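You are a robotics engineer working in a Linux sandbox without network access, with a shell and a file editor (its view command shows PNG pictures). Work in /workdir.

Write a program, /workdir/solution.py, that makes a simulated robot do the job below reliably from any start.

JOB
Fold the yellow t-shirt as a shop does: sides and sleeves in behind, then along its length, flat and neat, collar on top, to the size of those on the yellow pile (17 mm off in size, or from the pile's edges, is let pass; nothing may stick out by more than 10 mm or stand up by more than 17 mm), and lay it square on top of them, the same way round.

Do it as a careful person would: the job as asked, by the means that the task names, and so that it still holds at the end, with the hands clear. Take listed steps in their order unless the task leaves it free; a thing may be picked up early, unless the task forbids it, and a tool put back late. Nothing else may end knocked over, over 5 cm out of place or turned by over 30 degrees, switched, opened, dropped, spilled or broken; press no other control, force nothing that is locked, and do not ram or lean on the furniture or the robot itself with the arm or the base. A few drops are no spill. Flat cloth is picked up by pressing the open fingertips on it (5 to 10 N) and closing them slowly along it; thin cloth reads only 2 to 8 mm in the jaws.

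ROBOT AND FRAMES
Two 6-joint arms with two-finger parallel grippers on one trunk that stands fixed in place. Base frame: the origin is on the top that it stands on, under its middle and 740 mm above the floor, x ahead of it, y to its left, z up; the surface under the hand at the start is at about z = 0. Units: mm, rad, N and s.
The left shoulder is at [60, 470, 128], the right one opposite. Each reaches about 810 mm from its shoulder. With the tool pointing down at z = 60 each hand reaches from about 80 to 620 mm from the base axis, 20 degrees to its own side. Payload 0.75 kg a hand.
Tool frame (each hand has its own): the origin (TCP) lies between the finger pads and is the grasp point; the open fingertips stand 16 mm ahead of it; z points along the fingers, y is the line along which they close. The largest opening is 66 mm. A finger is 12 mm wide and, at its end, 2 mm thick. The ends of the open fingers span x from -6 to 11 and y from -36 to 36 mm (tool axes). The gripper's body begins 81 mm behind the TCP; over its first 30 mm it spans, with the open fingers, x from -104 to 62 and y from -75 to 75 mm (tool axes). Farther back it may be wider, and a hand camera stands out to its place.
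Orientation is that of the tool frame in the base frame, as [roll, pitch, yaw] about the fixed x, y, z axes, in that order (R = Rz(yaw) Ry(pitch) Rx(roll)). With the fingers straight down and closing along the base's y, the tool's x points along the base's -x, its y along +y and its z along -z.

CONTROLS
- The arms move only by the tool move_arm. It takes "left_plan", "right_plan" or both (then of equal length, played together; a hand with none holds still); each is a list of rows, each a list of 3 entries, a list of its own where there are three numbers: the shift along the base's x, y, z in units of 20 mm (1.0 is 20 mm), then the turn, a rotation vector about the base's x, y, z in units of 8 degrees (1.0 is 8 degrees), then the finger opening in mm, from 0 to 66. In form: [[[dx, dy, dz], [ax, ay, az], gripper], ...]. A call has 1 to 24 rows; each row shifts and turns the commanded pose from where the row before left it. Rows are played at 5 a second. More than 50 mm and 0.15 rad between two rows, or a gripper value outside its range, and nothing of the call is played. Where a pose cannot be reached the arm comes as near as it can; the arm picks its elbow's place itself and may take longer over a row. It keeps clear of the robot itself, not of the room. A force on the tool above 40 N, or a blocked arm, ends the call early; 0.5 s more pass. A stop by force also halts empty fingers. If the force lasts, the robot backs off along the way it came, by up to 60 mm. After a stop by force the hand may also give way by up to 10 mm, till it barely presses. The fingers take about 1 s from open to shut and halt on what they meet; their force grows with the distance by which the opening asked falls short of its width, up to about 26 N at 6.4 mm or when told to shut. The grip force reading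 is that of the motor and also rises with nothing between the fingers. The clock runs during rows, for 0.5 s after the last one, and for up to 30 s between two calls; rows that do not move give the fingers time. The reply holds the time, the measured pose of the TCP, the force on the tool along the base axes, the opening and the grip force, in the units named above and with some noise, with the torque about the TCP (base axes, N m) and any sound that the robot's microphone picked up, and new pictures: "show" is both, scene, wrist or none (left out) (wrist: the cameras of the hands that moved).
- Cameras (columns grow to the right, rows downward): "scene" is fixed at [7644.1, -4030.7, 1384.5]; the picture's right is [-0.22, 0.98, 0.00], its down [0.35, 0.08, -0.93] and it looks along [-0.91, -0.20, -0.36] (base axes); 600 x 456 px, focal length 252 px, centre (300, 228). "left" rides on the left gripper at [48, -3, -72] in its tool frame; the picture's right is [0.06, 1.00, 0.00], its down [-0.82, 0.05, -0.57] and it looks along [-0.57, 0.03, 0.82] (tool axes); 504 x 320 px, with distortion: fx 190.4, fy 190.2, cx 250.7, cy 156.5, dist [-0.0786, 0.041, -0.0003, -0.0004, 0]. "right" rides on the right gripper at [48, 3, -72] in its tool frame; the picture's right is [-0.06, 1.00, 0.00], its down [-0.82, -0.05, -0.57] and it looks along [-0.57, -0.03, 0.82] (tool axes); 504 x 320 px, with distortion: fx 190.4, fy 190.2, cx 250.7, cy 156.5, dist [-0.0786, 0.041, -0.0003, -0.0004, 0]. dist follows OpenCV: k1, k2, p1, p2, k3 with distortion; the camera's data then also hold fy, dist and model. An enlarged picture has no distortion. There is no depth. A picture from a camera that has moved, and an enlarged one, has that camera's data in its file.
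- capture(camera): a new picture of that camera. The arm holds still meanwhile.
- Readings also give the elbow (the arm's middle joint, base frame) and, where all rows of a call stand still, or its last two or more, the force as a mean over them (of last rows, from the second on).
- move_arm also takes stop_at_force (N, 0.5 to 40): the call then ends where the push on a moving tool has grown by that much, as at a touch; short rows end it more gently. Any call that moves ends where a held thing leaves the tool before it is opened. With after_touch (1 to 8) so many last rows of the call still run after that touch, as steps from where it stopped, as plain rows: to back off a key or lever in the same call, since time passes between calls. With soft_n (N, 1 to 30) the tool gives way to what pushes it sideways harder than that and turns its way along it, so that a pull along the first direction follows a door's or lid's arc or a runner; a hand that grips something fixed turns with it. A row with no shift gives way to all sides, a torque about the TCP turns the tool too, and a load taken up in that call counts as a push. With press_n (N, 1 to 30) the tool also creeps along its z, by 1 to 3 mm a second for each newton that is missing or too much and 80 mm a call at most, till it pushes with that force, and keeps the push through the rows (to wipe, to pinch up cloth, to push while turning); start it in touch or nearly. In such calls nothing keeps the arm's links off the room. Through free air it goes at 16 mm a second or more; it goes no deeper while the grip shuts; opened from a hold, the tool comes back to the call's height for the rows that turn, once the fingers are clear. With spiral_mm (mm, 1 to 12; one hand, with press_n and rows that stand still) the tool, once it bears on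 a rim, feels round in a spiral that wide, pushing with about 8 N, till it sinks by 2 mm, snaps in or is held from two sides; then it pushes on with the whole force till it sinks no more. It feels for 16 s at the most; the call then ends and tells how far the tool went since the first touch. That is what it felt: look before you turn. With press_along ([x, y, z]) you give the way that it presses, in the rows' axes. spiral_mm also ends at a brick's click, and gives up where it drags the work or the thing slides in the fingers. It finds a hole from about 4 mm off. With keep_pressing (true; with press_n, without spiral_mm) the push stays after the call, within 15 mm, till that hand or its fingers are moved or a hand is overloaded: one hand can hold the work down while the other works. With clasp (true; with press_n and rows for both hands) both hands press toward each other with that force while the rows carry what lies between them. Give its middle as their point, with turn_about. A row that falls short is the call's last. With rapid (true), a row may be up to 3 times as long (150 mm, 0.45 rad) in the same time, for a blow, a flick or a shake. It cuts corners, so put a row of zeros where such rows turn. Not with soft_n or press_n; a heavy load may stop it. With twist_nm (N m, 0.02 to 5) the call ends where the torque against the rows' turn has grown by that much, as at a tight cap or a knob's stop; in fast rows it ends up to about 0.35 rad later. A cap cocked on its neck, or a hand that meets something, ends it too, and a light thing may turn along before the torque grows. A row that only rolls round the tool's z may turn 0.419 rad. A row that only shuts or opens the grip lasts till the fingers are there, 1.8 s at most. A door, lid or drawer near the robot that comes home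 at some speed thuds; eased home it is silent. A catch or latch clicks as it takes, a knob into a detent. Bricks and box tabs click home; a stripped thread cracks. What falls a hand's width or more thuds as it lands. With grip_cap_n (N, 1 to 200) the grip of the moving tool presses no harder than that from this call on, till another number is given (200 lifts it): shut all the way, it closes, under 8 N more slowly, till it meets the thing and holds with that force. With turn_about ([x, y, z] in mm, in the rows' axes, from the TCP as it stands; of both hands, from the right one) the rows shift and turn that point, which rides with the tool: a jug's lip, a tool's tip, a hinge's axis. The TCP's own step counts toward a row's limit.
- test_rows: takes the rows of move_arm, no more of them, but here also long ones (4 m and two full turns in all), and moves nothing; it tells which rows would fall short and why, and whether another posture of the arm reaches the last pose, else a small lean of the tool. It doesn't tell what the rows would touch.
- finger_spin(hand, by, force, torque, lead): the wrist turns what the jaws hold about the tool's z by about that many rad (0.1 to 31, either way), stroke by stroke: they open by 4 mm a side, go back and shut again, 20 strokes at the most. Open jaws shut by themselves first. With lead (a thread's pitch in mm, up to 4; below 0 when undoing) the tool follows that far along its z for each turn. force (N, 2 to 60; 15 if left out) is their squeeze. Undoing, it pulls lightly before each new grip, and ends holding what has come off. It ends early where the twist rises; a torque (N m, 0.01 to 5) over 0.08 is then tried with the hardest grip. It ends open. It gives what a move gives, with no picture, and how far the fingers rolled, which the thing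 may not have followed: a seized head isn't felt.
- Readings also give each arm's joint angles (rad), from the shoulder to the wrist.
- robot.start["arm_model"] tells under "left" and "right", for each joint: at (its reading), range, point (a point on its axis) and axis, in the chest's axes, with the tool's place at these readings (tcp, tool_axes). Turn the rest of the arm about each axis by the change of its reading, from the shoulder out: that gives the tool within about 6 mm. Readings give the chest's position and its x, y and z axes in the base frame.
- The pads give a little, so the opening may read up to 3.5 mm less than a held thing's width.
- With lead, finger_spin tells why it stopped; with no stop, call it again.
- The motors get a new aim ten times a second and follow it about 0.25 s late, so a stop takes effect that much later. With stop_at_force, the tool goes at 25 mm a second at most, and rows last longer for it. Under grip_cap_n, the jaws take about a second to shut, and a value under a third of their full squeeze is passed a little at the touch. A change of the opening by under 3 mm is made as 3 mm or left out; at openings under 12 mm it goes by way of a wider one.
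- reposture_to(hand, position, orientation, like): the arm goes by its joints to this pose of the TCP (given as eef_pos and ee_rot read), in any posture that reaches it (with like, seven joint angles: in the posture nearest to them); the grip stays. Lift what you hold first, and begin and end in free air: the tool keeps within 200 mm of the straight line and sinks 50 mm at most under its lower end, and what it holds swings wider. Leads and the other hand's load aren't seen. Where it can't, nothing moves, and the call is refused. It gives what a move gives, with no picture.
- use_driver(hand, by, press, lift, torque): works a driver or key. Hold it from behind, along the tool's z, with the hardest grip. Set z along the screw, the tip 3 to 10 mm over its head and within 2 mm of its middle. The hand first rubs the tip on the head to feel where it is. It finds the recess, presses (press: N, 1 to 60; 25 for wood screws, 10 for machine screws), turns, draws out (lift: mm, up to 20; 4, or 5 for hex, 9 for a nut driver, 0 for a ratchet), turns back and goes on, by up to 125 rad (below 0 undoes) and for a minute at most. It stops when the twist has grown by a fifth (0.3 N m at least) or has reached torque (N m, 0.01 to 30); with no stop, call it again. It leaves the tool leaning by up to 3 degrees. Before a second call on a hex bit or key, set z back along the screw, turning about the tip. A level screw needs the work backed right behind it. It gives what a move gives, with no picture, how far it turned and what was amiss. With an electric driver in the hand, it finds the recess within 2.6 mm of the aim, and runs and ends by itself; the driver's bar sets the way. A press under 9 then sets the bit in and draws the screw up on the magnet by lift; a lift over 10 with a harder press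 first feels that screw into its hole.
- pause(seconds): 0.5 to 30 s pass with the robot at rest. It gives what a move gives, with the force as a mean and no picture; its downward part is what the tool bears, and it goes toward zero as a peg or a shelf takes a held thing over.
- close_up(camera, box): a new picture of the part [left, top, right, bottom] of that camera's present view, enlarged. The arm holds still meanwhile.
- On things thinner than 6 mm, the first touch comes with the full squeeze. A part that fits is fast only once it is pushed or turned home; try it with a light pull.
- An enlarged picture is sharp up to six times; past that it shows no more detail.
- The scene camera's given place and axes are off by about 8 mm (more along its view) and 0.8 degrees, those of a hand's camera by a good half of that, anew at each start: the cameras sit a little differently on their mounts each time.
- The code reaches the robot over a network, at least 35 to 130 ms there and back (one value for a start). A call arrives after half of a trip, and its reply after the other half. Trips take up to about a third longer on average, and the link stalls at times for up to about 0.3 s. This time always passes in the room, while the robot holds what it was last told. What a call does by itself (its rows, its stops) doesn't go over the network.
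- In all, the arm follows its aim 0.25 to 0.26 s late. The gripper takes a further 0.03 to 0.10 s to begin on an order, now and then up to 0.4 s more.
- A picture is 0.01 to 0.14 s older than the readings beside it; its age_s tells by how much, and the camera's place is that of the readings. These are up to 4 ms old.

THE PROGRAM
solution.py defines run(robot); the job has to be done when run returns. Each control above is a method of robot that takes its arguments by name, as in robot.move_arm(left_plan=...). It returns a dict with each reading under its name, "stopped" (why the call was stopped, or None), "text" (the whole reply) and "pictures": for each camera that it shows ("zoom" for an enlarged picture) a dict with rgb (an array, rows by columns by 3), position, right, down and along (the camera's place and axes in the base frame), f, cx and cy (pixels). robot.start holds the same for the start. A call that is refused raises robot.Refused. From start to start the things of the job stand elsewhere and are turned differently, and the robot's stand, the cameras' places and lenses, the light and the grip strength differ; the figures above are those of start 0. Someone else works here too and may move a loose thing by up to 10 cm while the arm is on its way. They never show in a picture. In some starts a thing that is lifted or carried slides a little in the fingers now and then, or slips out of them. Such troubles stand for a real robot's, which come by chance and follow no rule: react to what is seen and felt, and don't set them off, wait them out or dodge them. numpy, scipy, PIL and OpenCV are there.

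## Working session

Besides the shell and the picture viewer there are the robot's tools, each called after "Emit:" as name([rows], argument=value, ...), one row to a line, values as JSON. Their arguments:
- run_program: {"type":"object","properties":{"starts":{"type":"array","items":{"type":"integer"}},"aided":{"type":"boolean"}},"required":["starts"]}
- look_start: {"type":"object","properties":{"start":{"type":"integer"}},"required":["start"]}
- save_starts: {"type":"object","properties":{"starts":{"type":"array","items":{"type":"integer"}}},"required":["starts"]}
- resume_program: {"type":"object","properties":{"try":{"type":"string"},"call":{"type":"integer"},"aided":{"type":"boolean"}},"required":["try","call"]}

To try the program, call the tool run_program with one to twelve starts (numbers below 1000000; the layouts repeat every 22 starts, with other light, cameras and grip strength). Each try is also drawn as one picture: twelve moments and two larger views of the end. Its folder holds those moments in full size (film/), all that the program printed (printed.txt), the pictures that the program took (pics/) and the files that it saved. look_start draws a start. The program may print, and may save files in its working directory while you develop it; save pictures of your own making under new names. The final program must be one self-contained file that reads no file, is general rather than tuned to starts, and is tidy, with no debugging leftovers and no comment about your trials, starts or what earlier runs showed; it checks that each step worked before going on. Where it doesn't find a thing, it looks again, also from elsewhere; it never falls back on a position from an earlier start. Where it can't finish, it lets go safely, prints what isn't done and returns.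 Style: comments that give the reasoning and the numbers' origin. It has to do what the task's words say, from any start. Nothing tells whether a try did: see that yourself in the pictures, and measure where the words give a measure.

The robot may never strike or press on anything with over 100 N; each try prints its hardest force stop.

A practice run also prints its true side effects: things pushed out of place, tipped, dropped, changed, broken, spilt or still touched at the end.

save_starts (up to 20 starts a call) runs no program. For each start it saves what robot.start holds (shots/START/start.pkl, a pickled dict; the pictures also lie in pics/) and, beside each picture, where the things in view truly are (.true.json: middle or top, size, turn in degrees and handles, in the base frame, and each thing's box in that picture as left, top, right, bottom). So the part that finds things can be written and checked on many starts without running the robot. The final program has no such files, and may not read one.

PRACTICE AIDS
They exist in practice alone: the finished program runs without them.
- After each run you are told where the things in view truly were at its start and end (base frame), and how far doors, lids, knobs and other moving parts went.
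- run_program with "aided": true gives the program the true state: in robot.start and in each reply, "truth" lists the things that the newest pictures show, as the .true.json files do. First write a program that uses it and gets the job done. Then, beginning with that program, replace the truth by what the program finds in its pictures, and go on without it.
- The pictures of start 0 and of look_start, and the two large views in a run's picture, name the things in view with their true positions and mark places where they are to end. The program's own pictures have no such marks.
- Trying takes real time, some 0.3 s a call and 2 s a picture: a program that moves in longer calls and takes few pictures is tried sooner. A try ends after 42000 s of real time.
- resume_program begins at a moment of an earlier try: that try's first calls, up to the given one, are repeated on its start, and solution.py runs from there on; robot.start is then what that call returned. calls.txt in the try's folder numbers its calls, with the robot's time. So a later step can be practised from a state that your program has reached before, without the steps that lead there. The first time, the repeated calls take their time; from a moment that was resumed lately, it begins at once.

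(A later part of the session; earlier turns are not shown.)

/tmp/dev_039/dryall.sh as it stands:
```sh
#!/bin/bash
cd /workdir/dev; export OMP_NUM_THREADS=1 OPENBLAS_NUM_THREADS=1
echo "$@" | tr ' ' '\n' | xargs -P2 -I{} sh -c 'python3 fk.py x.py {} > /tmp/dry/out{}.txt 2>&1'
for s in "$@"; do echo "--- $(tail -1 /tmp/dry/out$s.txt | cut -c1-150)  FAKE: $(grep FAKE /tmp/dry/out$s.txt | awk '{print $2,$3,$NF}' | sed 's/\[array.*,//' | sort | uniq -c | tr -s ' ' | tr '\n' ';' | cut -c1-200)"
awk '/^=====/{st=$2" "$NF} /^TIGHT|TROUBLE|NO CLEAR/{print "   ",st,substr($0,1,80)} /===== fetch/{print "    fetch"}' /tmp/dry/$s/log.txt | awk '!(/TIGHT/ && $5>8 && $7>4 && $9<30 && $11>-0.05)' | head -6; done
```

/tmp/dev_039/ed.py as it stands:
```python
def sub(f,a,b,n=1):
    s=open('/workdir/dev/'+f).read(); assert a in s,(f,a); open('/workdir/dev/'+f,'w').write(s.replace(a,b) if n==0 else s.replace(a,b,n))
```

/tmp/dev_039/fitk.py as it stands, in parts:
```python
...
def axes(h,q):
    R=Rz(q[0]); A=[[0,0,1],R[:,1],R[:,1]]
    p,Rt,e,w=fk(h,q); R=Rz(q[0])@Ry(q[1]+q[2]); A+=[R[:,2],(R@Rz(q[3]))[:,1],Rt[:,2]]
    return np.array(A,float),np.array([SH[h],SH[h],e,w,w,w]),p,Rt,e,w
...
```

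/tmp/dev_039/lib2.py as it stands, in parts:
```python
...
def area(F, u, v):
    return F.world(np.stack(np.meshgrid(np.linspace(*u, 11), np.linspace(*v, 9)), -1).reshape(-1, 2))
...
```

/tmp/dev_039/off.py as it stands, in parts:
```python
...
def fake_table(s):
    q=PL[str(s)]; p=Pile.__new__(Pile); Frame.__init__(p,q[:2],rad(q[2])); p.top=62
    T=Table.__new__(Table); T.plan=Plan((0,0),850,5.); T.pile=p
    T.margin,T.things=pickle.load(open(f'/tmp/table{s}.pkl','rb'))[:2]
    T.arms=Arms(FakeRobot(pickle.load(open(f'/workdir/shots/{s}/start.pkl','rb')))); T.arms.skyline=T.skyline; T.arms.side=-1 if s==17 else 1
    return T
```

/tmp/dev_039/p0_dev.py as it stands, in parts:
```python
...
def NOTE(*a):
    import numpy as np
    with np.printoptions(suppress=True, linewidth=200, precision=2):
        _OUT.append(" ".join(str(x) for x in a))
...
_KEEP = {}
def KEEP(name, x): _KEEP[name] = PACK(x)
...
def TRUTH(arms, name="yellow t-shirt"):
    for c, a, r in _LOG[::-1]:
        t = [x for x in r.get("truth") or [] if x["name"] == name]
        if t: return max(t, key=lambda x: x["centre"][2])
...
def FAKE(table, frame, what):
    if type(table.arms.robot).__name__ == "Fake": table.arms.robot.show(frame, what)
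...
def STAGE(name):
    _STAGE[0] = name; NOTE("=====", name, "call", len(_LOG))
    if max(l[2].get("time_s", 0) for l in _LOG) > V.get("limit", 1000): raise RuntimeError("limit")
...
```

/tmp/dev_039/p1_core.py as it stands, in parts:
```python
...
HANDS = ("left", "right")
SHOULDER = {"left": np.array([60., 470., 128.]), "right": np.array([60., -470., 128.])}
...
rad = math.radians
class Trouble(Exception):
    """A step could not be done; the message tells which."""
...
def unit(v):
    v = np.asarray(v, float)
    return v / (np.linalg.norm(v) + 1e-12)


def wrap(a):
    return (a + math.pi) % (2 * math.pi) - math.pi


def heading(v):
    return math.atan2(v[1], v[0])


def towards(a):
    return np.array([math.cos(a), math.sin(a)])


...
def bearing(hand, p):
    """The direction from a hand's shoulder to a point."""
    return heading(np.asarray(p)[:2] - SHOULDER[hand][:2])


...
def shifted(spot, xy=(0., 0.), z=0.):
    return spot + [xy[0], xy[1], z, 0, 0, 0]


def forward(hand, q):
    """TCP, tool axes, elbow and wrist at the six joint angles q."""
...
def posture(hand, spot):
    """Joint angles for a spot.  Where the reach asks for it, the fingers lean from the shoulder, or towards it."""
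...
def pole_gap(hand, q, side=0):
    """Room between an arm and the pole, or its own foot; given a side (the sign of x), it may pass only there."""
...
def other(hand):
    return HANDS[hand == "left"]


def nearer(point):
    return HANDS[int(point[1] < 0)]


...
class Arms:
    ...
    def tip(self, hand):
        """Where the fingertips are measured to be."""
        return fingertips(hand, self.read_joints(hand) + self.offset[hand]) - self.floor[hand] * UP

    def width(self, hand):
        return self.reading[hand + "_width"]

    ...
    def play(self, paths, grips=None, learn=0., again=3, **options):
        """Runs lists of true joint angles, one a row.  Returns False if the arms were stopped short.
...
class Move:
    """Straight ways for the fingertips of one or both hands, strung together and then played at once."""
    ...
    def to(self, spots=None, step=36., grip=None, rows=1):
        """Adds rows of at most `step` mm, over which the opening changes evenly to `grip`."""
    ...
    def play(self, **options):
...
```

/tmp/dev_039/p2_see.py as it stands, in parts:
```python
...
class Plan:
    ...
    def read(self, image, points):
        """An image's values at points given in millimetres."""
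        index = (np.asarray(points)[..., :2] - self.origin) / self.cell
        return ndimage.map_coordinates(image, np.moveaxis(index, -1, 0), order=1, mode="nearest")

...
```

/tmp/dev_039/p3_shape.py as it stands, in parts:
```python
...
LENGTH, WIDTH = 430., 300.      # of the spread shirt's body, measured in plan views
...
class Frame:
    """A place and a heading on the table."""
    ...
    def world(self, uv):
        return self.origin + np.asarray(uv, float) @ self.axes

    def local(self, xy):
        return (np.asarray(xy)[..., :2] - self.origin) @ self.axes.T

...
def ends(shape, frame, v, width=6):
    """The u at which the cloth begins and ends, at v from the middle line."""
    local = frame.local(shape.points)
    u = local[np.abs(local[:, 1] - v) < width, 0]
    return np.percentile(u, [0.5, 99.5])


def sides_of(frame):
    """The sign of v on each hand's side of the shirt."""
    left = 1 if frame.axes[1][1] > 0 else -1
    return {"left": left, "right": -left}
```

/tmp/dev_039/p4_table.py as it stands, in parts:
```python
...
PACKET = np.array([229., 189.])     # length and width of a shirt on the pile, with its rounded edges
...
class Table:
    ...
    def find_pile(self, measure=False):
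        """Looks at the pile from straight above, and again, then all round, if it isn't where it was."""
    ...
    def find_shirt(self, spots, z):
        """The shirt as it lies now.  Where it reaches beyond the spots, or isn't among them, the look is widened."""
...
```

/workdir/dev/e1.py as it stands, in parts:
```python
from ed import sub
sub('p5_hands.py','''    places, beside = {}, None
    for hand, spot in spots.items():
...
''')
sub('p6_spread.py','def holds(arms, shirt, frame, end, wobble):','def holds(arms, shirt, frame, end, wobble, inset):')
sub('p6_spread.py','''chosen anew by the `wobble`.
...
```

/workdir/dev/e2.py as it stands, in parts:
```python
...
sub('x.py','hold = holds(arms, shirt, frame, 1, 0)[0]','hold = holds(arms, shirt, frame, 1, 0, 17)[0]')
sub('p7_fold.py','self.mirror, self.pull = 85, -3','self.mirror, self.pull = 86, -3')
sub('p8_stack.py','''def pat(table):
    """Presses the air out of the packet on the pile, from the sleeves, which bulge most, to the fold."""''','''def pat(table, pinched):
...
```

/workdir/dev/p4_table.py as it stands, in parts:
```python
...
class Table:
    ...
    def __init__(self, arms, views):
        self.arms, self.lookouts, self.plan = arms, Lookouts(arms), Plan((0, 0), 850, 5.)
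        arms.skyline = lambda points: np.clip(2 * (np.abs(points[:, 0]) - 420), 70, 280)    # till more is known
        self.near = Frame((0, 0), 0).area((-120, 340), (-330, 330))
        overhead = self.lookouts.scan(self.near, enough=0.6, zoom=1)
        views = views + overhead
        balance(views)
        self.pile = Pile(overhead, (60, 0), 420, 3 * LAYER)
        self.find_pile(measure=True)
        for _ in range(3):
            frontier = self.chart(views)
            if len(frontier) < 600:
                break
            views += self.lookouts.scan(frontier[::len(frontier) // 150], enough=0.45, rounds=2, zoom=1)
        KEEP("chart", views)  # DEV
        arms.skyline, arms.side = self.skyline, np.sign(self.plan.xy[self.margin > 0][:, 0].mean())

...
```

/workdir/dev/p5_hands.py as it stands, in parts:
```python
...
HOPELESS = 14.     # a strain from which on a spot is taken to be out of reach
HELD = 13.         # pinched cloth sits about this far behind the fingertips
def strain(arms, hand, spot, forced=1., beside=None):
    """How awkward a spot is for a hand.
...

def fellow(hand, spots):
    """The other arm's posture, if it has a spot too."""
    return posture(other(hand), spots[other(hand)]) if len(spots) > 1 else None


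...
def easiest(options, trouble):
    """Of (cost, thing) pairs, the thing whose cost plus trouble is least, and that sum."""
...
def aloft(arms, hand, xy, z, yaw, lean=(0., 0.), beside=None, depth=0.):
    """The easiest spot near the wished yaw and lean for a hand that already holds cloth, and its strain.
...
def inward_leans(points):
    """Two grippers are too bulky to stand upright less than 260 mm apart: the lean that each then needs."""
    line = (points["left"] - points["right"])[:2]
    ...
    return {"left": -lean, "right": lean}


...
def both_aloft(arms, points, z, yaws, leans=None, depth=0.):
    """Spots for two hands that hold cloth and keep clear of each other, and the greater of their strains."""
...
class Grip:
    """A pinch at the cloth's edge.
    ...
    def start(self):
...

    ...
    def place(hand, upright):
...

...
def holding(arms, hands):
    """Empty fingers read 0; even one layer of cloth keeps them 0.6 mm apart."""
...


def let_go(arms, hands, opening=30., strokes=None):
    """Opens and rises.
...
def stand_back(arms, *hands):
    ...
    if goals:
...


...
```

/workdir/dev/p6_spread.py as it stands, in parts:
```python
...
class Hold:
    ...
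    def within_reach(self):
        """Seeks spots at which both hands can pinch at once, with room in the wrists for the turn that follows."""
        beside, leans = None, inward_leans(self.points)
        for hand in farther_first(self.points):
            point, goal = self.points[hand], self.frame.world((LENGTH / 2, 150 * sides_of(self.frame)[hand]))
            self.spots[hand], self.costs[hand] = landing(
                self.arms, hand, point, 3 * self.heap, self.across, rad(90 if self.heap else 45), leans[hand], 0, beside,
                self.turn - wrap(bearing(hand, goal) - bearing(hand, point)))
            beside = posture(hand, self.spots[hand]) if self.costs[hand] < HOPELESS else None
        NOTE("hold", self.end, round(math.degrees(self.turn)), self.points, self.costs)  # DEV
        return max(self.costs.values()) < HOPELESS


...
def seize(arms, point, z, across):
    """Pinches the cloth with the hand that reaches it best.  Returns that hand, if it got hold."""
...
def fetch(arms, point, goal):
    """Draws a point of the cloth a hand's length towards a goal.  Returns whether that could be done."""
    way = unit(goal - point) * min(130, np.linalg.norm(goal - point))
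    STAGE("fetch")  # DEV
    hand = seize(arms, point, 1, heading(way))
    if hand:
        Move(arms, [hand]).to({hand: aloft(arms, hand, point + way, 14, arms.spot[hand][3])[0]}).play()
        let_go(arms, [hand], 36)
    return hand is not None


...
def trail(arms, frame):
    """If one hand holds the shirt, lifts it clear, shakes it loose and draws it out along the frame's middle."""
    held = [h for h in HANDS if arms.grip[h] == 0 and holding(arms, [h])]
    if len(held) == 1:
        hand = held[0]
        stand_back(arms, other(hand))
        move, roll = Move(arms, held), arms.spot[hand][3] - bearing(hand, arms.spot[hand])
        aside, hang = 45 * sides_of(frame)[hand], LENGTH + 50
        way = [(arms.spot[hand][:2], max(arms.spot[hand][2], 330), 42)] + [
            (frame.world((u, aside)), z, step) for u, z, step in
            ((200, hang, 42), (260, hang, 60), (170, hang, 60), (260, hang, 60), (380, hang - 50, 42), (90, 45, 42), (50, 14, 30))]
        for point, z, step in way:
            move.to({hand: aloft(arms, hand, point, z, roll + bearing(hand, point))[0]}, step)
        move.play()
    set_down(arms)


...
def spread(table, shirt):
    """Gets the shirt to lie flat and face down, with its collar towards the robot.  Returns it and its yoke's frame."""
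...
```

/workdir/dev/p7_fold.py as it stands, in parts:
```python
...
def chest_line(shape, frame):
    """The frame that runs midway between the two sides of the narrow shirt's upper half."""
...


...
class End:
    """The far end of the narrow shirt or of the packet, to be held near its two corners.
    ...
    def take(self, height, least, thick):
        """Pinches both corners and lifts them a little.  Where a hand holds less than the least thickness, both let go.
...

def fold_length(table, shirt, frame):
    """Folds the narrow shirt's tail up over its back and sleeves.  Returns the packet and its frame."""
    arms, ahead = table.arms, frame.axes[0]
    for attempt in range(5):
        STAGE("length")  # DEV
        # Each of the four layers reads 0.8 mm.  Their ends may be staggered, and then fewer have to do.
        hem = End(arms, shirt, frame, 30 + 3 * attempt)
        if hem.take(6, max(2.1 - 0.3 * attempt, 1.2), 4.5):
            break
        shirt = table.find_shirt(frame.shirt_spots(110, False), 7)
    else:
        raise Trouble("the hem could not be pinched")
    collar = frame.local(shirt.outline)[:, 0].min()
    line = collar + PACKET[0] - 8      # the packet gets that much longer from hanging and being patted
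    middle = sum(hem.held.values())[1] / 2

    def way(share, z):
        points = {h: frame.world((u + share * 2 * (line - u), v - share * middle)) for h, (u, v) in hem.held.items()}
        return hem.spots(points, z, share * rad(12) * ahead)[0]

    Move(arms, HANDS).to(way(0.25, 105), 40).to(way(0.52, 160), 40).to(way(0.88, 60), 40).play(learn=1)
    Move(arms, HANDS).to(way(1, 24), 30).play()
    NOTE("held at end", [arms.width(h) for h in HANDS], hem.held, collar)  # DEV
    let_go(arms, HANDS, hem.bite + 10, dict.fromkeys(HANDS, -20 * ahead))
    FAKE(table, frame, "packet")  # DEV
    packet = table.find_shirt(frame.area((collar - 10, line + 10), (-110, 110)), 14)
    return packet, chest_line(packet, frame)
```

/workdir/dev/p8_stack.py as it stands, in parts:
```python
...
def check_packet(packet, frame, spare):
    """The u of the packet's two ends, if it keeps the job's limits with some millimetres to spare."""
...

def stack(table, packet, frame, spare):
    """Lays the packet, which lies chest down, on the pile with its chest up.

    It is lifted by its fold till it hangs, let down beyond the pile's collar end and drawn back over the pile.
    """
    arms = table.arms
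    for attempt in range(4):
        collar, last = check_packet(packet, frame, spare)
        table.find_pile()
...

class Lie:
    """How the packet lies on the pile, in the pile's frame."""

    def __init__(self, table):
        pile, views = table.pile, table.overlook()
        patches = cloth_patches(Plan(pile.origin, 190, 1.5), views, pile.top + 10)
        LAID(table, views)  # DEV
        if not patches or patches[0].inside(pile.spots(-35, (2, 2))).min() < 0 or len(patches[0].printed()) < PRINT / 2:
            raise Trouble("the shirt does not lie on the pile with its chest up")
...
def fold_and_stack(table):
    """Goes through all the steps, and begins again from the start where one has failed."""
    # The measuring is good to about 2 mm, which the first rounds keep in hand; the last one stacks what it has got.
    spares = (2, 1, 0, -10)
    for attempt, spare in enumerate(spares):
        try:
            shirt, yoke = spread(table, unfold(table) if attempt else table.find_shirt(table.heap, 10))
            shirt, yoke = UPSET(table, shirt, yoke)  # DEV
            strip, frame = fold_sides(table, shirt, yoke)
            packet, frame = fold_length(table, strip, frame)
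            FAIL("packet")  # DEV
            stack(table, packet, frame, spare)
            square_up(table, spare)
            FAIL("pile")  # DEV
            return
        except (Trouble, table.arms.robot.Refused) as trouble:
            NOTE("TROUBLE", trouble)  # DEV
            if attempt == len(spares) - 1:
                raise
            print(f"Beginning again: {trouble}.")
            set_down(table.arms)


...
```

View /tmp/a.png

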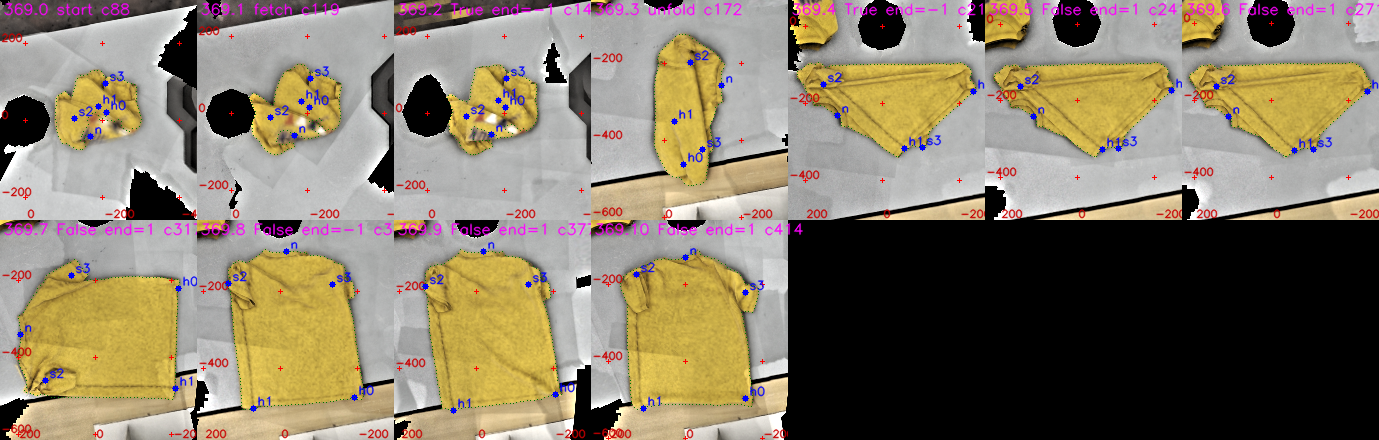

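```bash
cd /workdir/dev && cat > t68.py <<'EOF'
from off import *
def spots(A,place,ahead,z,pitch,yaws,half=66):
    points={h:place.world((-78+ahead,half*s)) for h,s in sides_of(place).items()}
    depth=place.axes.T@np.diag([-19,HELD])@place.axes
    S,c=both_aloft(A,points,z,yaws,{h:i+rad(pitch)*place.axes[0] for h,i in inward_leans(points).items()},depth)
    return round(c,1),{h[0]:(s[:2].round().tolist(),np.degrees(np.arcsin(forward(h,posture(h,s))[1][:2,2]@place.axes.T)).round().tolist(),round(math.degrees(wrap(s[3]-yaws[h]))),round(pole_gap(h,posture(h,s),A.side))) for h,s in S.items()}
for n in range(22):
    T=fake_table(n); p=T.pile; y={'left':p.angle+sides_of(p)['right']*math.pi/2,'right':p.angle+sides_of(p)['left']*math.pi/2}
    print(n,spots(T.arms,p,3,78,15,y)[0],end='; ')
print()
T=fake_table(17); A=T.arms; A.side=1; p=T.pile; hang=192
y={'left':p.angle+math.pi/2,'right':p.angle-math.pi/2}
for a,z,pi in[(100,274,10),(150,274,10),(170,274,10),(199,274,10),(214,217,10),(200,217,10),(185,217,10),(170,217,10),(125,195,15),(92,168,20),(58,142,25),(3,78,15)]: print(a,z,spots(A,p,a,z,pi,y))
A.side=-1
for c,h in(((-300,-20),170),((-320,-40),160),((-300,-60),160),((-330,-70),170)):
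  p=Frame(c,rad(h)); y={'left':p.angle+math.pi/2,'right':p.angle-math.pi/2}; print(c,h)
  for a,z,pi in[(170,217,10),(125,150,15),(58,80,25),(3,16,15)]: print('  ',a,z,spots(A,p,a,z,pi,y))
EOF
python3 t68.py | sed 's/np.float64//g'
```

```text
0 0.4; 1 0.1; 2 0.1; 3 0.1; 4 0.1; 5 0.1; 6 0.1; 7 0.1; 8 0.1; 9 0.1; 10 0.1; 11 1.1; 12 1.0; 13 0.1; 14 0.4; 15 2.3; 16 0.1; 17 34.4; 18 0.0; 19 0.4; 20 0.1; 21 4.0; 
100 274 ((0.0), {'r': ([29.0, 169.0], [7.0, -44.0], 0, 75), 'l': ([9.0, 285.0], [9.0, 26.0], 0, 190)})
150 274 ((0.0), {'r': ([-20.0, 160.0], [9.0, -41.0], 0, 40), 'l': ([-40.0, 276.0], [10.0, 28.0], 0, 204)})
170 274 ((0.0), {'r': ([-40.0, 157.0], [9.0, -41.0], 0, 27), 'l': ([-60.0, 273.0], [10.0, 28.0], 0, 212)})
199 274 ((0.1), {'r': ([-66.0, 151.0], [15.0, -39.0], 0, 19), 'l': ([-88.0, 268.0], [10.0, 28.0], 0, 207)})
214 217 ((0.1), {'r': ([-80.0, 147.0], [17.0, -30.0], 0, 21), 'l': ([-103.0, 265.0], [10.0, 28.0], 0, 186)})
200 217 ((0.0), {'r': ([-69.0, 150.0], [10.0, -31.0], 0, 19), 'l': ([-89.0, 267.0], [10.0, 28.0], 0, 181)})
185 217 ((0.0), {'r': ([-54.0, 152.0], [10.0, -31.0], 0, 24), 'l': ([-75.0, 270.0], [10.0, 28.0], 0, 175)})
170 217 ((0.0), {'r': ([-39.0, 155.0], [9.0, -31.0], 0, 31), 'l': ([-60.0, 273.0], [10.0, 28.0], 0, 168)})
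125 195 ((0.1), {'r': ([7.0, 163.0], [14.0, -30.0], 0, 64), 'l': ([-17.0, 280.0], [7.0, 29.0], 0, 134)})
92 168 ((0.4), {'r': ([41.0, 169.0], [19.0, -30.0], 0, 91), 'l': ([24.0, 289.0], [36.0, 23.0], 0, 83)})
58 142 ((0.1), {'r': ([75.0, 175.0], [23.0, -32.0], 0, 118), 'l': ([57.0, 294.0], [31.0, 29.0], 0, 53)})
3 78 ((1.0), {'r': ([127.0, 184.0], [14.0, -29.0], 0, 115), 'l': ([97.0, 302.0], [-13.0, 17.0], 0, 29)})
(-300, -20) 170
   170 217 ((0.1), {'r': ([-397.0, -63.0], [12.0, -29.0], 0, 193), 'l': ([-379.0, 55.0], [3.0, 28.0], 0, 174)})
   125 150 ((0.1), {'l': ([-331.0, 46.0], [14.0, 27.0], 0, 134), 'r': ([-352.0, -70.0], [15.0, -35.0], 0, 177)})
   58 80 ((0.1), {'l': ([-262.0, 34.0], [24.0, 27.0], 0, 79), 'r': ([-285.0, -83.0], [18.0, -32.0], 0, 139)})
   3 16 ((0.1), {'l': ([-211.0, 25.0], [14.0, 27.0], 0, 59), 'r': ([-233.0, -91.0], [11.0, -35.0], 0, 134)})
(-320, -40) 160
   170 217 ((0.0), {'r': ([-420.0, -67.0], [21.0, -31.0], 0, 207), 'l': ([-383.0, 47.0], [10.0, 28.0], 0, 150)})
   125 150 ((0.1), {'l': ([-339.0, 31.0], [14.0, 27.0], 0, 117), 'r': ([-378.0, -82.0], [20.0, -32.0], 0, 199)})
   58 80 ((0.1), {'l': ([-273.0, 7.0], [24.0, 27.0], 0, 45), 'r': ([-314.0, -105.0], [26.0, -34.0], 0, 174)})
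   3 16 ((0.1), {'l': ([-225.0, -11.0], [14.0, 27.0], 0, 44), 'r': ([-268.0, -122.0], [7.0, -30.0], 0, 180)})
(-300, -60) 160
   170 217 ((0.1), {'l': ([-363.0, 27.0], [10.0, 28.0], 0, 127), 'r': ([-402.0, -86.0], [15.0, -32.0], 0, 207)})
   125 150 ((0.1), {'l': ([-319.0, 11.0], [14.0, 27.0], 0, 91), 'r': ([-360.0, -100.0], [13.0, -35.0], 0, 206)})
   58 80 ((0.1), {'l': ([-253.0, -13.0], [24.0, 27.0], 0, 18), 'r': ([-293.0, -126.0], [29.0, -31.0], 0, 164)})
   3 16 ((0.1), {'l': ([-206.0, -32.0], [11.0, 35.0], 0, 34), 'r': ([-246.0, -144.0], [14.0, -27.0], 0, 162)})
(-330, -70) 170
   170 217 ((0.0), {'l': ([-406.0, 3.0], [15.0, 36.0], 0, 154), 'r': ([-427.0, -114.0], [12.0, -29.0], 0, 230)})
   125 150 ((0.1), {'l': ([-361.0, -4.0], [14.0, 27.0], 0, 121), 'r': ([-380.0, -121.0], [19.0, -33.0], 0, 215)})
   58 80 ((0.1), {'l': ([-292.0, -16.0], [24.0, 27.0], 0, 68), 'r': ([-314.0, -132.0], [21.0, -34.0], 0, 188)})
   3 16 ((0.1), {'l': ([-241.0, -25.0], [14.0, 27.0], 0, 67), 'r': ([-260.0, -143.0], [21.0, -30.0], 0, 163)})
```

```bash
cd /workdir/dev && grep -n "pinched" p8_stack.py | head -3 && cat > e3.py <<'EOF'
from ed import sub
s=open('p8_stack.py').read()
a,b=s.index('def stack(table'),s.index('class Lie:')
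new='''def find_packet(table, frame):
    """The packet that lies about in a frame, and its own frame."""
    packet = table.find_shirt(frame.area((-10, 240), (-110, 110)), 14)
    centre, _, angle = cv2.minAreaRect(packet.outline.astype(np.float32))
    angle = frame.angle + wrap(4 * (rad(angle) - frame.angle)) / 4
    return packet, chest_line(packet, Frame(centre - PACKET[0] / 2 * towards(angle), angle))


def take_fold(table, packet, frame, spare):
    """Checks the packet and has both hands pinch its fold.  Returns that hold and the u of the packet's two ends."""
    for attempt in range(4):
        collar, last = check_packet(packet, frame, spare)
        table.find_pile()     # the last chance to see whether it has been moved
        KEEP("bare", _KEEP["piles"][-1]); KEEP("bare_T", TRUTH(table.arms, "folded yellow t-shirt")); NOTE("true pile", _KEEP["bare_T"]); STAGE("stack")  # DEV
        fold = End(table.arms, packet, frame, 32)
        if fold.take(13, 5.6 - 0.3 * attempt, 5):      # seven of the eight layers
            return fold, collar, last
        packet, frame = find_packet(table, frame)
    raise Trouble("the folded shirt could not be picked up")


def lay(fold, collar, last, target, top):
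    """Lays the held packet chest up at a height, with its middle at a target that points to its collar.

    It is lifted by its fold till it hangs, let down beyond the collar's place and drawn back.
    """
    arms, frame = fold.arms, fold.frame
    middle, grip = (collar + last) / 2, sum(fold.held.values())[0] / 2
    NOTE("grips", fold.held, collar, last)  # DEV
    # Where the packet would lie chest up: swung over about the line through the two grips (1), or as it is (-1).
    over = np.sign(frame.axes[0] @ target.axes[0])
    here = Frame(frame.world((grip + over * (grip - middle), 0)), heading(over * frame.axes[0]))
    between = Frame((here.origin + target.origin) / 2, here.angle + wrap(target.angle - here.angle) / 2)

    def spots(place, ahead, z, pitch):
        points = {h: place.world((middle - grip + ahead, over * v)) for h, (_, v) in fold.held.items()}
        # The thick cloth leaves the fingers straight and only then bends, as if they were 19 mm longer.
        depth = place.axes.T @ np.diag([-19, HELD]) @ place.axes
        return fold.spots(points, z, rad(pitch) * place.axes[0], wrap(place.angle - here.angle), depth)

    def go(steps, size, **options):
        if not holding(arms, HANDS):
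            trail(arms, frame)
            raise Trouble("the folded shirt has slipped from the fingers")
        move = Move(arms, HANDS)
        for step in steps:
            move.to(spots(*step)[0], size)
        move.play(**options)
        NOTE("hang", [arms.width(h) for h in HANDS], [np.r_[target.local(arms.tip(h)), arms.tip(h)[2]].round().tolist() for h in HANDS])  # DEV

    hang = grip - collar + 8
    high, low = hang + top + 20, hang + 25
    far = next((a for a in hang + np.arange(22, -30, -8) if spots(target, a, low, 10)[1] < 6), hang - 30)
    if np.linalg.norm(between.origin) < 80:     # the pole is in the way
        way = [(between, -0.3 * hang, high, 0), (target, 0.2 * hang, high, 5)]
    else:
        way = [(between, 0.6 * hang, high, 0)]
    go([(here, -0.25 * over * hang, 0.68 * hang, -12 * over), (here, -0.3 * over * hang, high, 0), *way,
        (target, far - 15, high, 10), (target, far, low, 10)], 36, learn=0.7)
    # The collar has to trail on something from the start, so that it stays behind.
    trailing = min(hang + 3, top + 0.75 * hang)
    go([(target, 0.65 * hang, trailing, 15), (target, 0.48 * hang, (trailing + top + 80) / 2, 20),
        (target, 0.3 * hang, top + 80, 25), (target, 29, top + 45, 20)], 26, learn=1)
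    go([(target, 3, top + 24, 15), (target, 3, top + 16, 15)], 16)
    let_go(arms, HANDS, fold.bite + 10, dict.fromkeys(HANDS, -20 * target.axes[0]))
    stand_back(arms, *HANDS)


def bring_round(table, packet, frame, spare):
    """Gets the packet to the pole's other side.  Returns it and its frame.

    Two arms that hold it cannot pass the pole, so they only turn it over, and one hand draws it there by its fold.
    """
    arms, hand = table.arms, other(nearer(table.pile.origin))
    # The track keeps midway between the pole and that hand's arm, which leaves 60 mm on each side of the packet.
    signs = np.array([arms.side, np.sign(SHOULDER[hand][1])])
    start, *track = signs * [(310, 45), (90, 195), (0, 215), (-105, 215)]
    frame, hold = Frame(start, heading(signs * (-1, 0.4))), take_fold(table, packet, frame, spare)
    lay(*hold, Frame(start, frame.angle + math.pi), 0)
    frame = Frame(frame.world((-PACKET[0] / 2, 0)), frame.angle)
    for _ in range(6):
        FAKE(table, frame, "packet")  # DEV
        packet, frame = find_packet(table, frame)
        edge = frame.world((ends(packet, frame, 0)[1], 0))
        left = [point for point in track if arms.side * (edge - point)[0] > 15]
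        if not left:
            arms.side = -arms.side
            return packet, frame
        STAGE("draw")  # DEV
        grip = Grip(arms, hand, edge, -frame.axes[0], 32, 5, rad(8), rad(20))
        stand_back(arms, other(hand))
        if take(arms, {hand: grip}, 13, 49) and arms.width(hand) > 4.8:
            move, roll = Move(arms, [hand]).to({hand: shifted(grip.spot, z=32)}), grip.spot[3] - frame.angle
            for point in np.vstack([np.linspace(a, b, 4)[1:] for a, b in zip([grip.spot[:2]] + left, left)]):
                # The packet swings in behind the hand like a cart that has its axle 135 mm from it.
                angle = heading(point - frame.world((55, 0)))
                frame = Frame(point - 190 * towards(angle), angle)
                move.to({hand: aloft(arms, hand, point, 32, roll + angle)[0]}, 20)
            move.to({hand: shifted(arms.spot[hand], z=-18)}).play()
        let_go(arms, [hand], 42, {hand: 20 * frame.axes[0]})
    raise Trouble("the folded shirt could not be drawn round the pole")


def stack(table, packet, frame, spare):
    """Lays the packet, which lies chest down, on the pile with its chest up."""
    pile = table.pile
    corners = {h: pile.world((-75, 66 * sign)) for h, sign in sides_of(pile).items()}
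    yaws = {h: pile.angle - sign * math.pi / 2 for h, sign in sides_of(pile).items()}
    if table.side < 0 and both_aloft(table.arms, corners, pile.top + 16, yaws)[1] > HOPELESS:
        packet, frame = bring_round(table, packet, frame, spare)
        spare -= 10      # it has already grown
    hold = take_fold(table, packet, frame, spare)
    lay(*hold, table.pile, table.pile.top)


'''
open('p8_stack.py','w').write(s[:a]+new+s[b:])
sub('p8_stack.py','''        try:
            shirt, yoke = spread(''','''        try:
            table.arms.side = table.side
            shirt, yoke = spread(''')
sub('p4_table.py','arms.skyline, arms.side = self.skyline, np.sign(self.plan.xy[self.margin > 0][:, 0].mean())','''arms.skyline = self.skyline
        self.side = np.sign(self.plan.xy[self.margin > 0][:, 0].mean())     # of the pole, on which most of the table lies''')
sub('p5_hands.py','''def fellow(''','''def worst_strain(arms, hand, *spots):
    """The greatest strain on the straight ways from where a hand is through some spots."""
    return max(strain(arms, hand, spot, 0) for leg in zip((arms.spot[hand], *spots), spots) for spot in np.linspace(*leg, 6)[1:])


def fellow(''')
sub('p6_spread.py','''    way = unit(goal - point) * min(130, np.linalg.norm(goal - point))
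    STAGE("fetch")  # DEV
    hand = seize(arms, point, 1, heading(way))
    if hand:
        Move(arms, [hand]).to({hand: aloft(arms, hand, point + way, 14, arms.spot[hand][3])[0]}).play()
''','''    way, length = heading(goal - point), min(130, np.linalg.norm(goal - point))
    STAGE("fetch")  # DEV
    hand = seize(arms, point, 1, way)
    if hand:
        options = [(abs(turn) / 20, aloft(arms, hand, point + length * towards(way + rad(turn)), 14, arms.spot[hand][3])[0])
                   for turn in (0, -25, 25, -50, 50)]     # aside, if the pole is in the way
        Move(arms, [hand]).to({hand: easiest(options, lambda spot: worst_strain(arms, hand, spot))[0]}).play()
''')
sub('p6_spread.py','''        move, roll = Move(arms, held), arms.spot[hand][3] - bearing(hand, arms.spot[hand])
        aside, hang = 45 * sides_of(frame)[hand], LENGTH + 50
        way = [(arms.spot[hand][:2], max(arms.spot[hand][2], 330), 42)] + [
            (frame.world((u, aside)), z, step) for u, z, step in
            ((200, hang, 42), (260, hang, 60), (170, hang, 60), (260, hang, 60), (380, hang - 50, 42), (90, 45, 42), (50, 14, 30))]
        for point, z, step in way:
            move.to({hand: aloft(arms, hand, point, z, roll + bearing(hand, point))[0]}, step)
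        move.play()
''','''        start, aside, hang = arms.spot[hand], 45 * sides_of(frame)[hand], LENGTH + 50

        def spot(point, z):
            return aloft(arms, hand, point, z, start[3] + bearing(hand, point) - bearing(hand, start))[0]

        way = [(spot(frame.world((u, aside)), z), step) for u, z, step in (
            (200, hang, 42), (260, hang, 60), (170, hang, 60), (260, hang, 60), (380, hang - 50, 42), (90, 45, 42), (50, 14, 30))]
        # Straight up at first, unless the pole is in the way.
        lifts = [(4 * share, spot(start[:2] + (share * (way[0][0] - start)[0], 0), max(start[2], 330))) for share in (0, 0.5, 1)]
        move = Move(arms, held).to({hand: easiest(lifts, lambda lift: worst_strain(arms, hand, lift, way[0][0]))[0]}, 42)
        for place, step in way:
            move.to({hand: place}, step)
        move.play()
''')
sub('p6_spread.py','''            beside = posture(hand, self.spots[hand]) if''','''            self.costs[hand] = max(self.costs[hand], strain(self.arms, hand, shifted(self.spots[hand], z=100), 0))
            beside = posture(hand, self.spots[hand]) if''')
sub('p7_fold.py','''    packet = table.find_shirt(frame.area((collar - 10, line + 10), (-110, 110)), 14)
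    return packet, chest_line(packet, frame)
''','''    return find_packet(table, frame)
''')
s=open('p8_stack.py').read(); a,b=s.index('def find_packet'),s.index('def take_fold'); fp=s[a:b]
open('p8_stack.py','w').write(s[:a]+s[b:]); sub('p7_fold.py','def fold_length(',fp+'def fold_length(')
EOF
python3 e3.py && ./dryall.sh 17 21; grep -n "work place\|=====\|TIGHT\|^grip\|TROUBLE\|^packet\|CRASH\|^hold" /tmp/dry/17/log.txt | sed 's/np.float64//g; s/array//g' | cut -c1-200 | head -42
```

```text
154:def pat(table, pinched):
157:    The edges that have been pinched, which leaves a ridge, come last.
163:    places += [np.clip(edge, (-95, -58), (95, 58)) for edge in pinched]
--- 17 sim time 1011 cpu 90  FAKE:  4 pole left 76; 2 pole left 77;
    draw 591 TROUBLE the folded shirt could not be drawn round the pole
    draw 1164 TROUBLE the folded shirt could not be drawn round the pole
--- 21 sim time 319 cpu 27  FAKE: 
30:work place ((37.4), ([-90.,   0.]), -178)
32:hold -1 -39 {'left': ([ -42. , -108.5]), 'right': ([  82.5, -254. ])} {'left': (8.11198588166125), 'right': (2.8859099365492185)}
33:===== hang heap=True end=-1 call 75
53:work place ((37.3), ([-90.,   0.]), -178)
59:===== side call 114
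75:===== side call 140
91:===== side call 168
100:TIGHT arms 528 pole 199 intrusion 6 joints 0.14
102:TIGHT arms 473 pole 181 intrusion 6 joints 0.11
109:===== side call 194
126:===== smooth call 226
137:===== smooth call 255
148:===== smooth call 284
159:===== smooth call 313
170:===== smooth call 342
181:===== smooth call 371
191:===== length call 400
192:grip right [-485.45  -75.      0.      1.96   -0.14    0.6 ] 2.3993373786050984
202:grip left [-492.15   45.63    0.     -1.88   -0.15   -0.79] 3.6222476005391817
207:TIGHT arms 96 pole 186 intrusion 7 joints 0.02
227:packet [-84.36   0.11] -3.11 214 [224. 189.] [0. 1.] [182. 183. 182. 182. 182.]
234:===== stack call 435
235:grip right [-270.3   -71.08    0.      1.6     0.1     0.  ] 0.1854107508916949
247:grip left [-277.07   53.34    0.     -1.66    0.07   -0.36] 0.8144885326911617
258:grips {'left': ([190.17, -65.88]), 'right': ([187.8 ,  66.12])} 6.940671216893236 220.70847582989327
284:===== draw call 472
297:===== draw call 497
310:===== draw call 523
323:===== draw call 549
336:===== draw call 570
349:===== draw call 591
358:TROUBLE the folded shirt could not be drawn round the pole
359:work place ((37.3), ([-90.,   0.]), -178)
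364:===== unfold call 617
379:work place ((37.3), ([-90.,   0.]), -178)
381:hold 1 0 {'left': ([-502.91,  123.51]), 'right': ([-493.91, -147.99])} {'left': (2.2527494083692963), 'right': (1.6426587097368277)}
382:===== hang heap=False end=1 call 645
398:work place ((37.3), ([-90.,   0.]), -178)
404:===== side call 683
420:===== side call 709
436:===== side call 737
452:===== side call 763
```

```bash
cd /workdir/dev && sed -n '33,42p;278,300p' /tmp/dry/17/log.txt | sed 's/np.float64//g; s/array//g' | cut -c1-200; cat fake.py
```

```text
===== hang heap=True end=-1 call 75
#76 t=42.2 wall=9 rapid |l n=5 [-65.2  47.9 172.9] e=[-1.  1. -3.] w=66.0 Fz=0 |r n=5 [  34.4 -229.5  242.5] e=[-0. -0.  0.] w=66.0 Fz=0
#77 t=43.8 wall=9 rapid |l n=5 [-113.1  -87.    89.8] e=[-3. -2.  3.] w=66.0 Fz=0 |r n=5 [  69.3 -265.9   96.1] e=[ 0. -0. -4.] w=66.0 Fz=0
#78 t=45.4 wall=9  |l n=5 [ -39.9 -109.8   78.2] e=[ 2. -1. 19.] w=30.0 Fz=0 |r n=5 [  83.8 -255.    57. ] e=[ 1. -1. -2.] w=30.0 Fz=0
#79 t=48.2 wall=9 rapid |l n=11 [ -44.7 -103.3  -16. ] e=[ -2.   2. -19.] w=4 Fz=0 |r n=11 [  80.6 -256.1    6.2] e=[-2.  2.  5.] w=4 Fz=0
pinched {'left': ([-44.7, -103.3, -16.0], 4, 1.0), 'right': ([80.6, -256.1, 6.2], 4, 1.0)}
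#80 t=49.2 wall=9  |l n=2 [ -43.5 -107.8   54.5] e=[-1. -2.  9.] w=4 Fz=0 |r n=2 [  81.2 -251.9   54.2] e=[-1.  6.  9.] w=4 Fz=0
#81 t=52.6 wall=9 rapid |l n=14 [-356.1  112.   367.7] e=[ 3.  8. -2.] w=4 Fz=0 |r n=14 [-347.9 -125.9  387.8] e=[ 3. -4. 17.] w=4 Fz=0
#82 t=53.4 wall=9  |l n=1 [-362.4  102.9  356.8] e=[ -4.  -8. -13.] w=4 Fz=0 |r n=1 [-357.  -126.1  352.7] e=[ -7.   4. -17.] w=4 Fz=0
stretch [10.81] [239.89 229.08]
#453 t=314.8 wall=30 rapid |l n=7 [-274.9  383.8  529.5] e=[ 2.  4. 12.] w=42.0 Fz=0 |r n=7 [-297.9 -328.   234.5] e=[ 2. -1.  2.] w=42.0 Fz=0
#454 t=316.0 wall=30 rapid |l n=3 [-39.1 318.9 397.5] e=[-1.  1.  4.] w=66.0 Fz=0 |r n=3 [ -84.7 -365.7  388.5] e=[ 4.  1. -6.] w=66.0 Fz=0
#455 t=318.2 wall=30 rapid |l n=8 [-245.1  162.9  343.9] e=[-7. -1.  5.] w=66.0 Fz=0 |r n=8 [-209.5 -142.6  383.8] e=[  2.   5. -10.] w=66.0 Fz=0
#460 t=320.4 wall=30 rapid |l n=8 [-371.6  134.9  239.5] e=[-6. -0.  7.] w=66.0 Fz=0 |r n=8 [-271.7 -209.8  383.2] e=[  1.   1. -10.] w=66.0 Fz=0
#470 t=321.8 wall=30 rapid |r n=4 [-363.2 -132.9  218.6] e=[  2.   2. -15.] w=66.0 Fz=0
seen 13 stack area 39956 centre [-312.95  -43.  ]
===== draw call 472
#473 t=324.4 wall=31 rapid |l n=10 [-95.3 375.7 397.5] e=[-2.  1.  4.] w=66.0 Fz=0
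#474 t=327.6 wall=31 rapid |r n=13 [-207.7  -78.5  104.5] e=[3. 2. 2.] w=66.0 Fz=0
  edge right -1.0 74
#476 t=329.2 wall=31  |r n=5 [-219.9  -80.3   33.4] e=[ -1.  -2. -16.] w=48.0 Fz=0
#477 t=332.4 wall=31  |r n=13 [-240.   -71.5   -3. ] e=[-1.  4.  4.] w=4 Fz=0
pinched {'right': ([-240.0, -71.5, -3.0], 4, -3.0)}
  slid right [1.27 0.67]
#478 t=334.8 wall=31  |r n=9 [-198.2  -82.8  141.4] e=[ 2.  5. 20.] w=42.0 Fz=0
#479 t=336.2 wall=31 rapid |l n=4 [-242.9  160.8  343.9] e=[-5. -3.  5.] w=66.0 Fz=0 |r n=4 [-241.6 -173.8  358.7] e=[ 5. -2. 18.] w=66.0 Fz=0
#485 t=338.8 wall=31 rapid |l n=10 [-371.6  134.9  239.5] e=[-6. -0.  7.] w=66.0 Fz=0 |r n=10 [-247.8  -95.   320.3] e=[1. 6. 5.] w=66.0 Fz=0
#495 t=340.0 wall=31 rapid |r n=3 [-366.8 -258.7  330.6] e=[ 6. -1. 15.] w=66.0 Fz=0
seen 14 draw area 40151 centre [-316.71  -41.46]
===== draw call 497
#498 t=342.6 wall=32 rapid |l n=10 [-95.3 375.7 397.5] e=[-2.  1.  4.] w=66.0 Fz=0
#499 t=345.8 wall=32 rapid |r n=13 [-212.3  -76.1  103.5] e=[ 2.  2. -1.] w=66.0 Fz=0
  edge right -2.0 74
# kinematic stand-in for dry runs: no physics, pictures of a plain table with an optional plan-view texture
from off import *
import off
class Fake:
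    class Refused(Exception): pass
    def __init__(s,start=13):
        s.start=pickle.load(open(f'/workdir/shots/{start}/start.pkl','rb')); s.t=0; s.rows=0
        s.start['truth']=json.load(open(f'/workdir/shots/{start}/pics/000_scene.true.json'))['things']
        s.P={h:(np.array(s.start[h+'_eef_pos']),Rotation.from_euler('xyz',s.start[h+'_ee_rot']).as_matrix()) for h in HANDS}
        s.g={h:66. for h in HANDS}; s.seat={}; s.tex=None
        for h in HANDS:
            p=s.start['pictures'][h]; P,R=s.P[h]
            s.seat[h]=(R.T@(p['position']-P),R.T@np.array([p['right'],p['down'],p['along']]).T)
    def rep(s,**k):
        r=dict(stopped=None,text='',time_s=round(s.t,1),pictures={},truth=s.start['truth'])
        for h in HANDS:
            r[h+'_eef_pos']=s.P[h][0].tolist();r[h+'_ee_rot']=Rotation.from_matrix(s.P[h][1]).as_euler('xyz').tolist()
            r[h+'_width']=max(s.g[h],7 if off._STAGE[0]=='stack' else 4);r[h+'_wrist_force']=[0,0,0];r[h+'_grasp_force']=0
            r[h+'_joint angles']=np.insert(inverse(h,*s.P[h])*([-1,1,1,-1,1,-1] if h=='left' else 1),2,0)
        r.update(k);return r
    def move_arm(s,left_plan=None,right_plan=None,rapid=False,press_n=None,stop_at_force=None,**k):
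        pl={h:p for h,p in zip(HANDS,(left_plan,right_plan)) if p}
        n={len(p) for p in pl.values()};assert len(n)==1;n=n.pop();assert 1<=n<=24
        assert not(rapid and press_n)
        for i in range(n):
            for h,p in pl.items():
                d,a,g=p[i];m=3 if rapid else 1
                assert np.linalg.norm(d)*20<=50*m and np.linalg.norm(a)*rad(8)<=.15*m and 0<=g<=66,p[i]
                s.P[h]=(s.P[h][0]+np.array(d)*20,rot(np.array(a)*rad(8))@s.P[h][1]);s.g[h]=g
                q=inverse(h,*s.P[h])
                if not(np.all(q>Q_MIN-[.07,.06,.2,.1,.2,.1]) and np.all(q<Q_MAX+.07)): print('FAKE unreachable',h,q,s.P[h][0],'call',len(off._LOG)+1)
                if pole_gap(h,q)<0: print('FAKE pole',h,s.P[h][0],'call',len(off._LOG)+1)
            if arm_gap({h:inverse(h,*s.P[h]) for h in HANDS})<0: print('FAKE arms',[s.P[h][0] for h in HANDS],'call',len(off._LOG)+1)
        if press_n:
            for h in pl: p,r=s.P[h]; s.P[h]=(at(p,16*-r[2,2]+2),r)
        s.t+=n*.2+.6;return s.rep()
    def pause(s,seconds): s.t+=seconds;return s.rep()
    def pic(s,h,box=None):
        if h=='scene': return s.start['pictures'][h]
        p=dict(s.start['pictures'][h]);P,R=s.P[h];p['position']=P+R@s.seat[h][0];M=R@s.seat[h][1];p['right'],p['down'],p['along']=M.T
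        p['dist']=np.zeros(5);p['fy']=p['f']
        if box: z=504/(box[2]-box[0]);p['f']=p['fy']=p['f']*z;p['cx']=(p['cx']-box[0])*z;p['cy']=(p['cy']-box[1])*z
        p['rgb']=np.full((320,504,3),170,np.uint8)
        if s.tex is not None:
            v,u=np.mgrid[:320,:504];d=np.dstack([(u+.5-p['cx'])/p['f'],(v+.5-p['cy'])/p['f'],np.ones(u.shape)])@M.T
            xy=p['position'][:2]+d[...,:2]*(p['position'][2]/np.maximum(-d[...,2:],1e-3))
            pl,img=s.tex;ij=((xy-pl.origin)/pl.cell).astype(np.float32)
            p['rgb']=cv2.remap(np.clip(img*.85,0,255).astype(np.uint8),ij[...,1],ij[...,0],cv2.INTER_LINEAR,borderValue=(90,80,70))
            xy=p['position'][:2]+d[...,:2]*((p['position'][2]-58)/np.maximum(-d[...,2:],1e-3));ij=((xy-pl.origin)/pl.cell).astype(np.float32)
            t=cv2.remap((s.top*.85).astype(np.uint8),ij[...,1],ij[...,0],cv2.INTER_NEAREST);p['rgb']=np.where(t.any(2,keepdims=True),t,p['rgb'])
        return p
    def capture(s,camera): return s.rep(pictures={camera:s.pic(camera)})
    def close_up(s,camera,box): return s.rep(pictures={'zoom':s.pic(camera,box)})
def dry(exp,start=13,tex=None):
    os.makedirs('/tmp/dry',exist_ok=True);os.chdir('/tmp/dry')
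    exec(compile(open('/workdir/dev/'+exp).read(),exp,'exec'),off.__dict__)
    F=Fake(start);F.tex=tex;off.run(F);print('sim time',F.t)
if __name__=='__main__': dry(sys.argv[1],int(sys.argv[2]) if len(sys.argv)>2 else 13)
```

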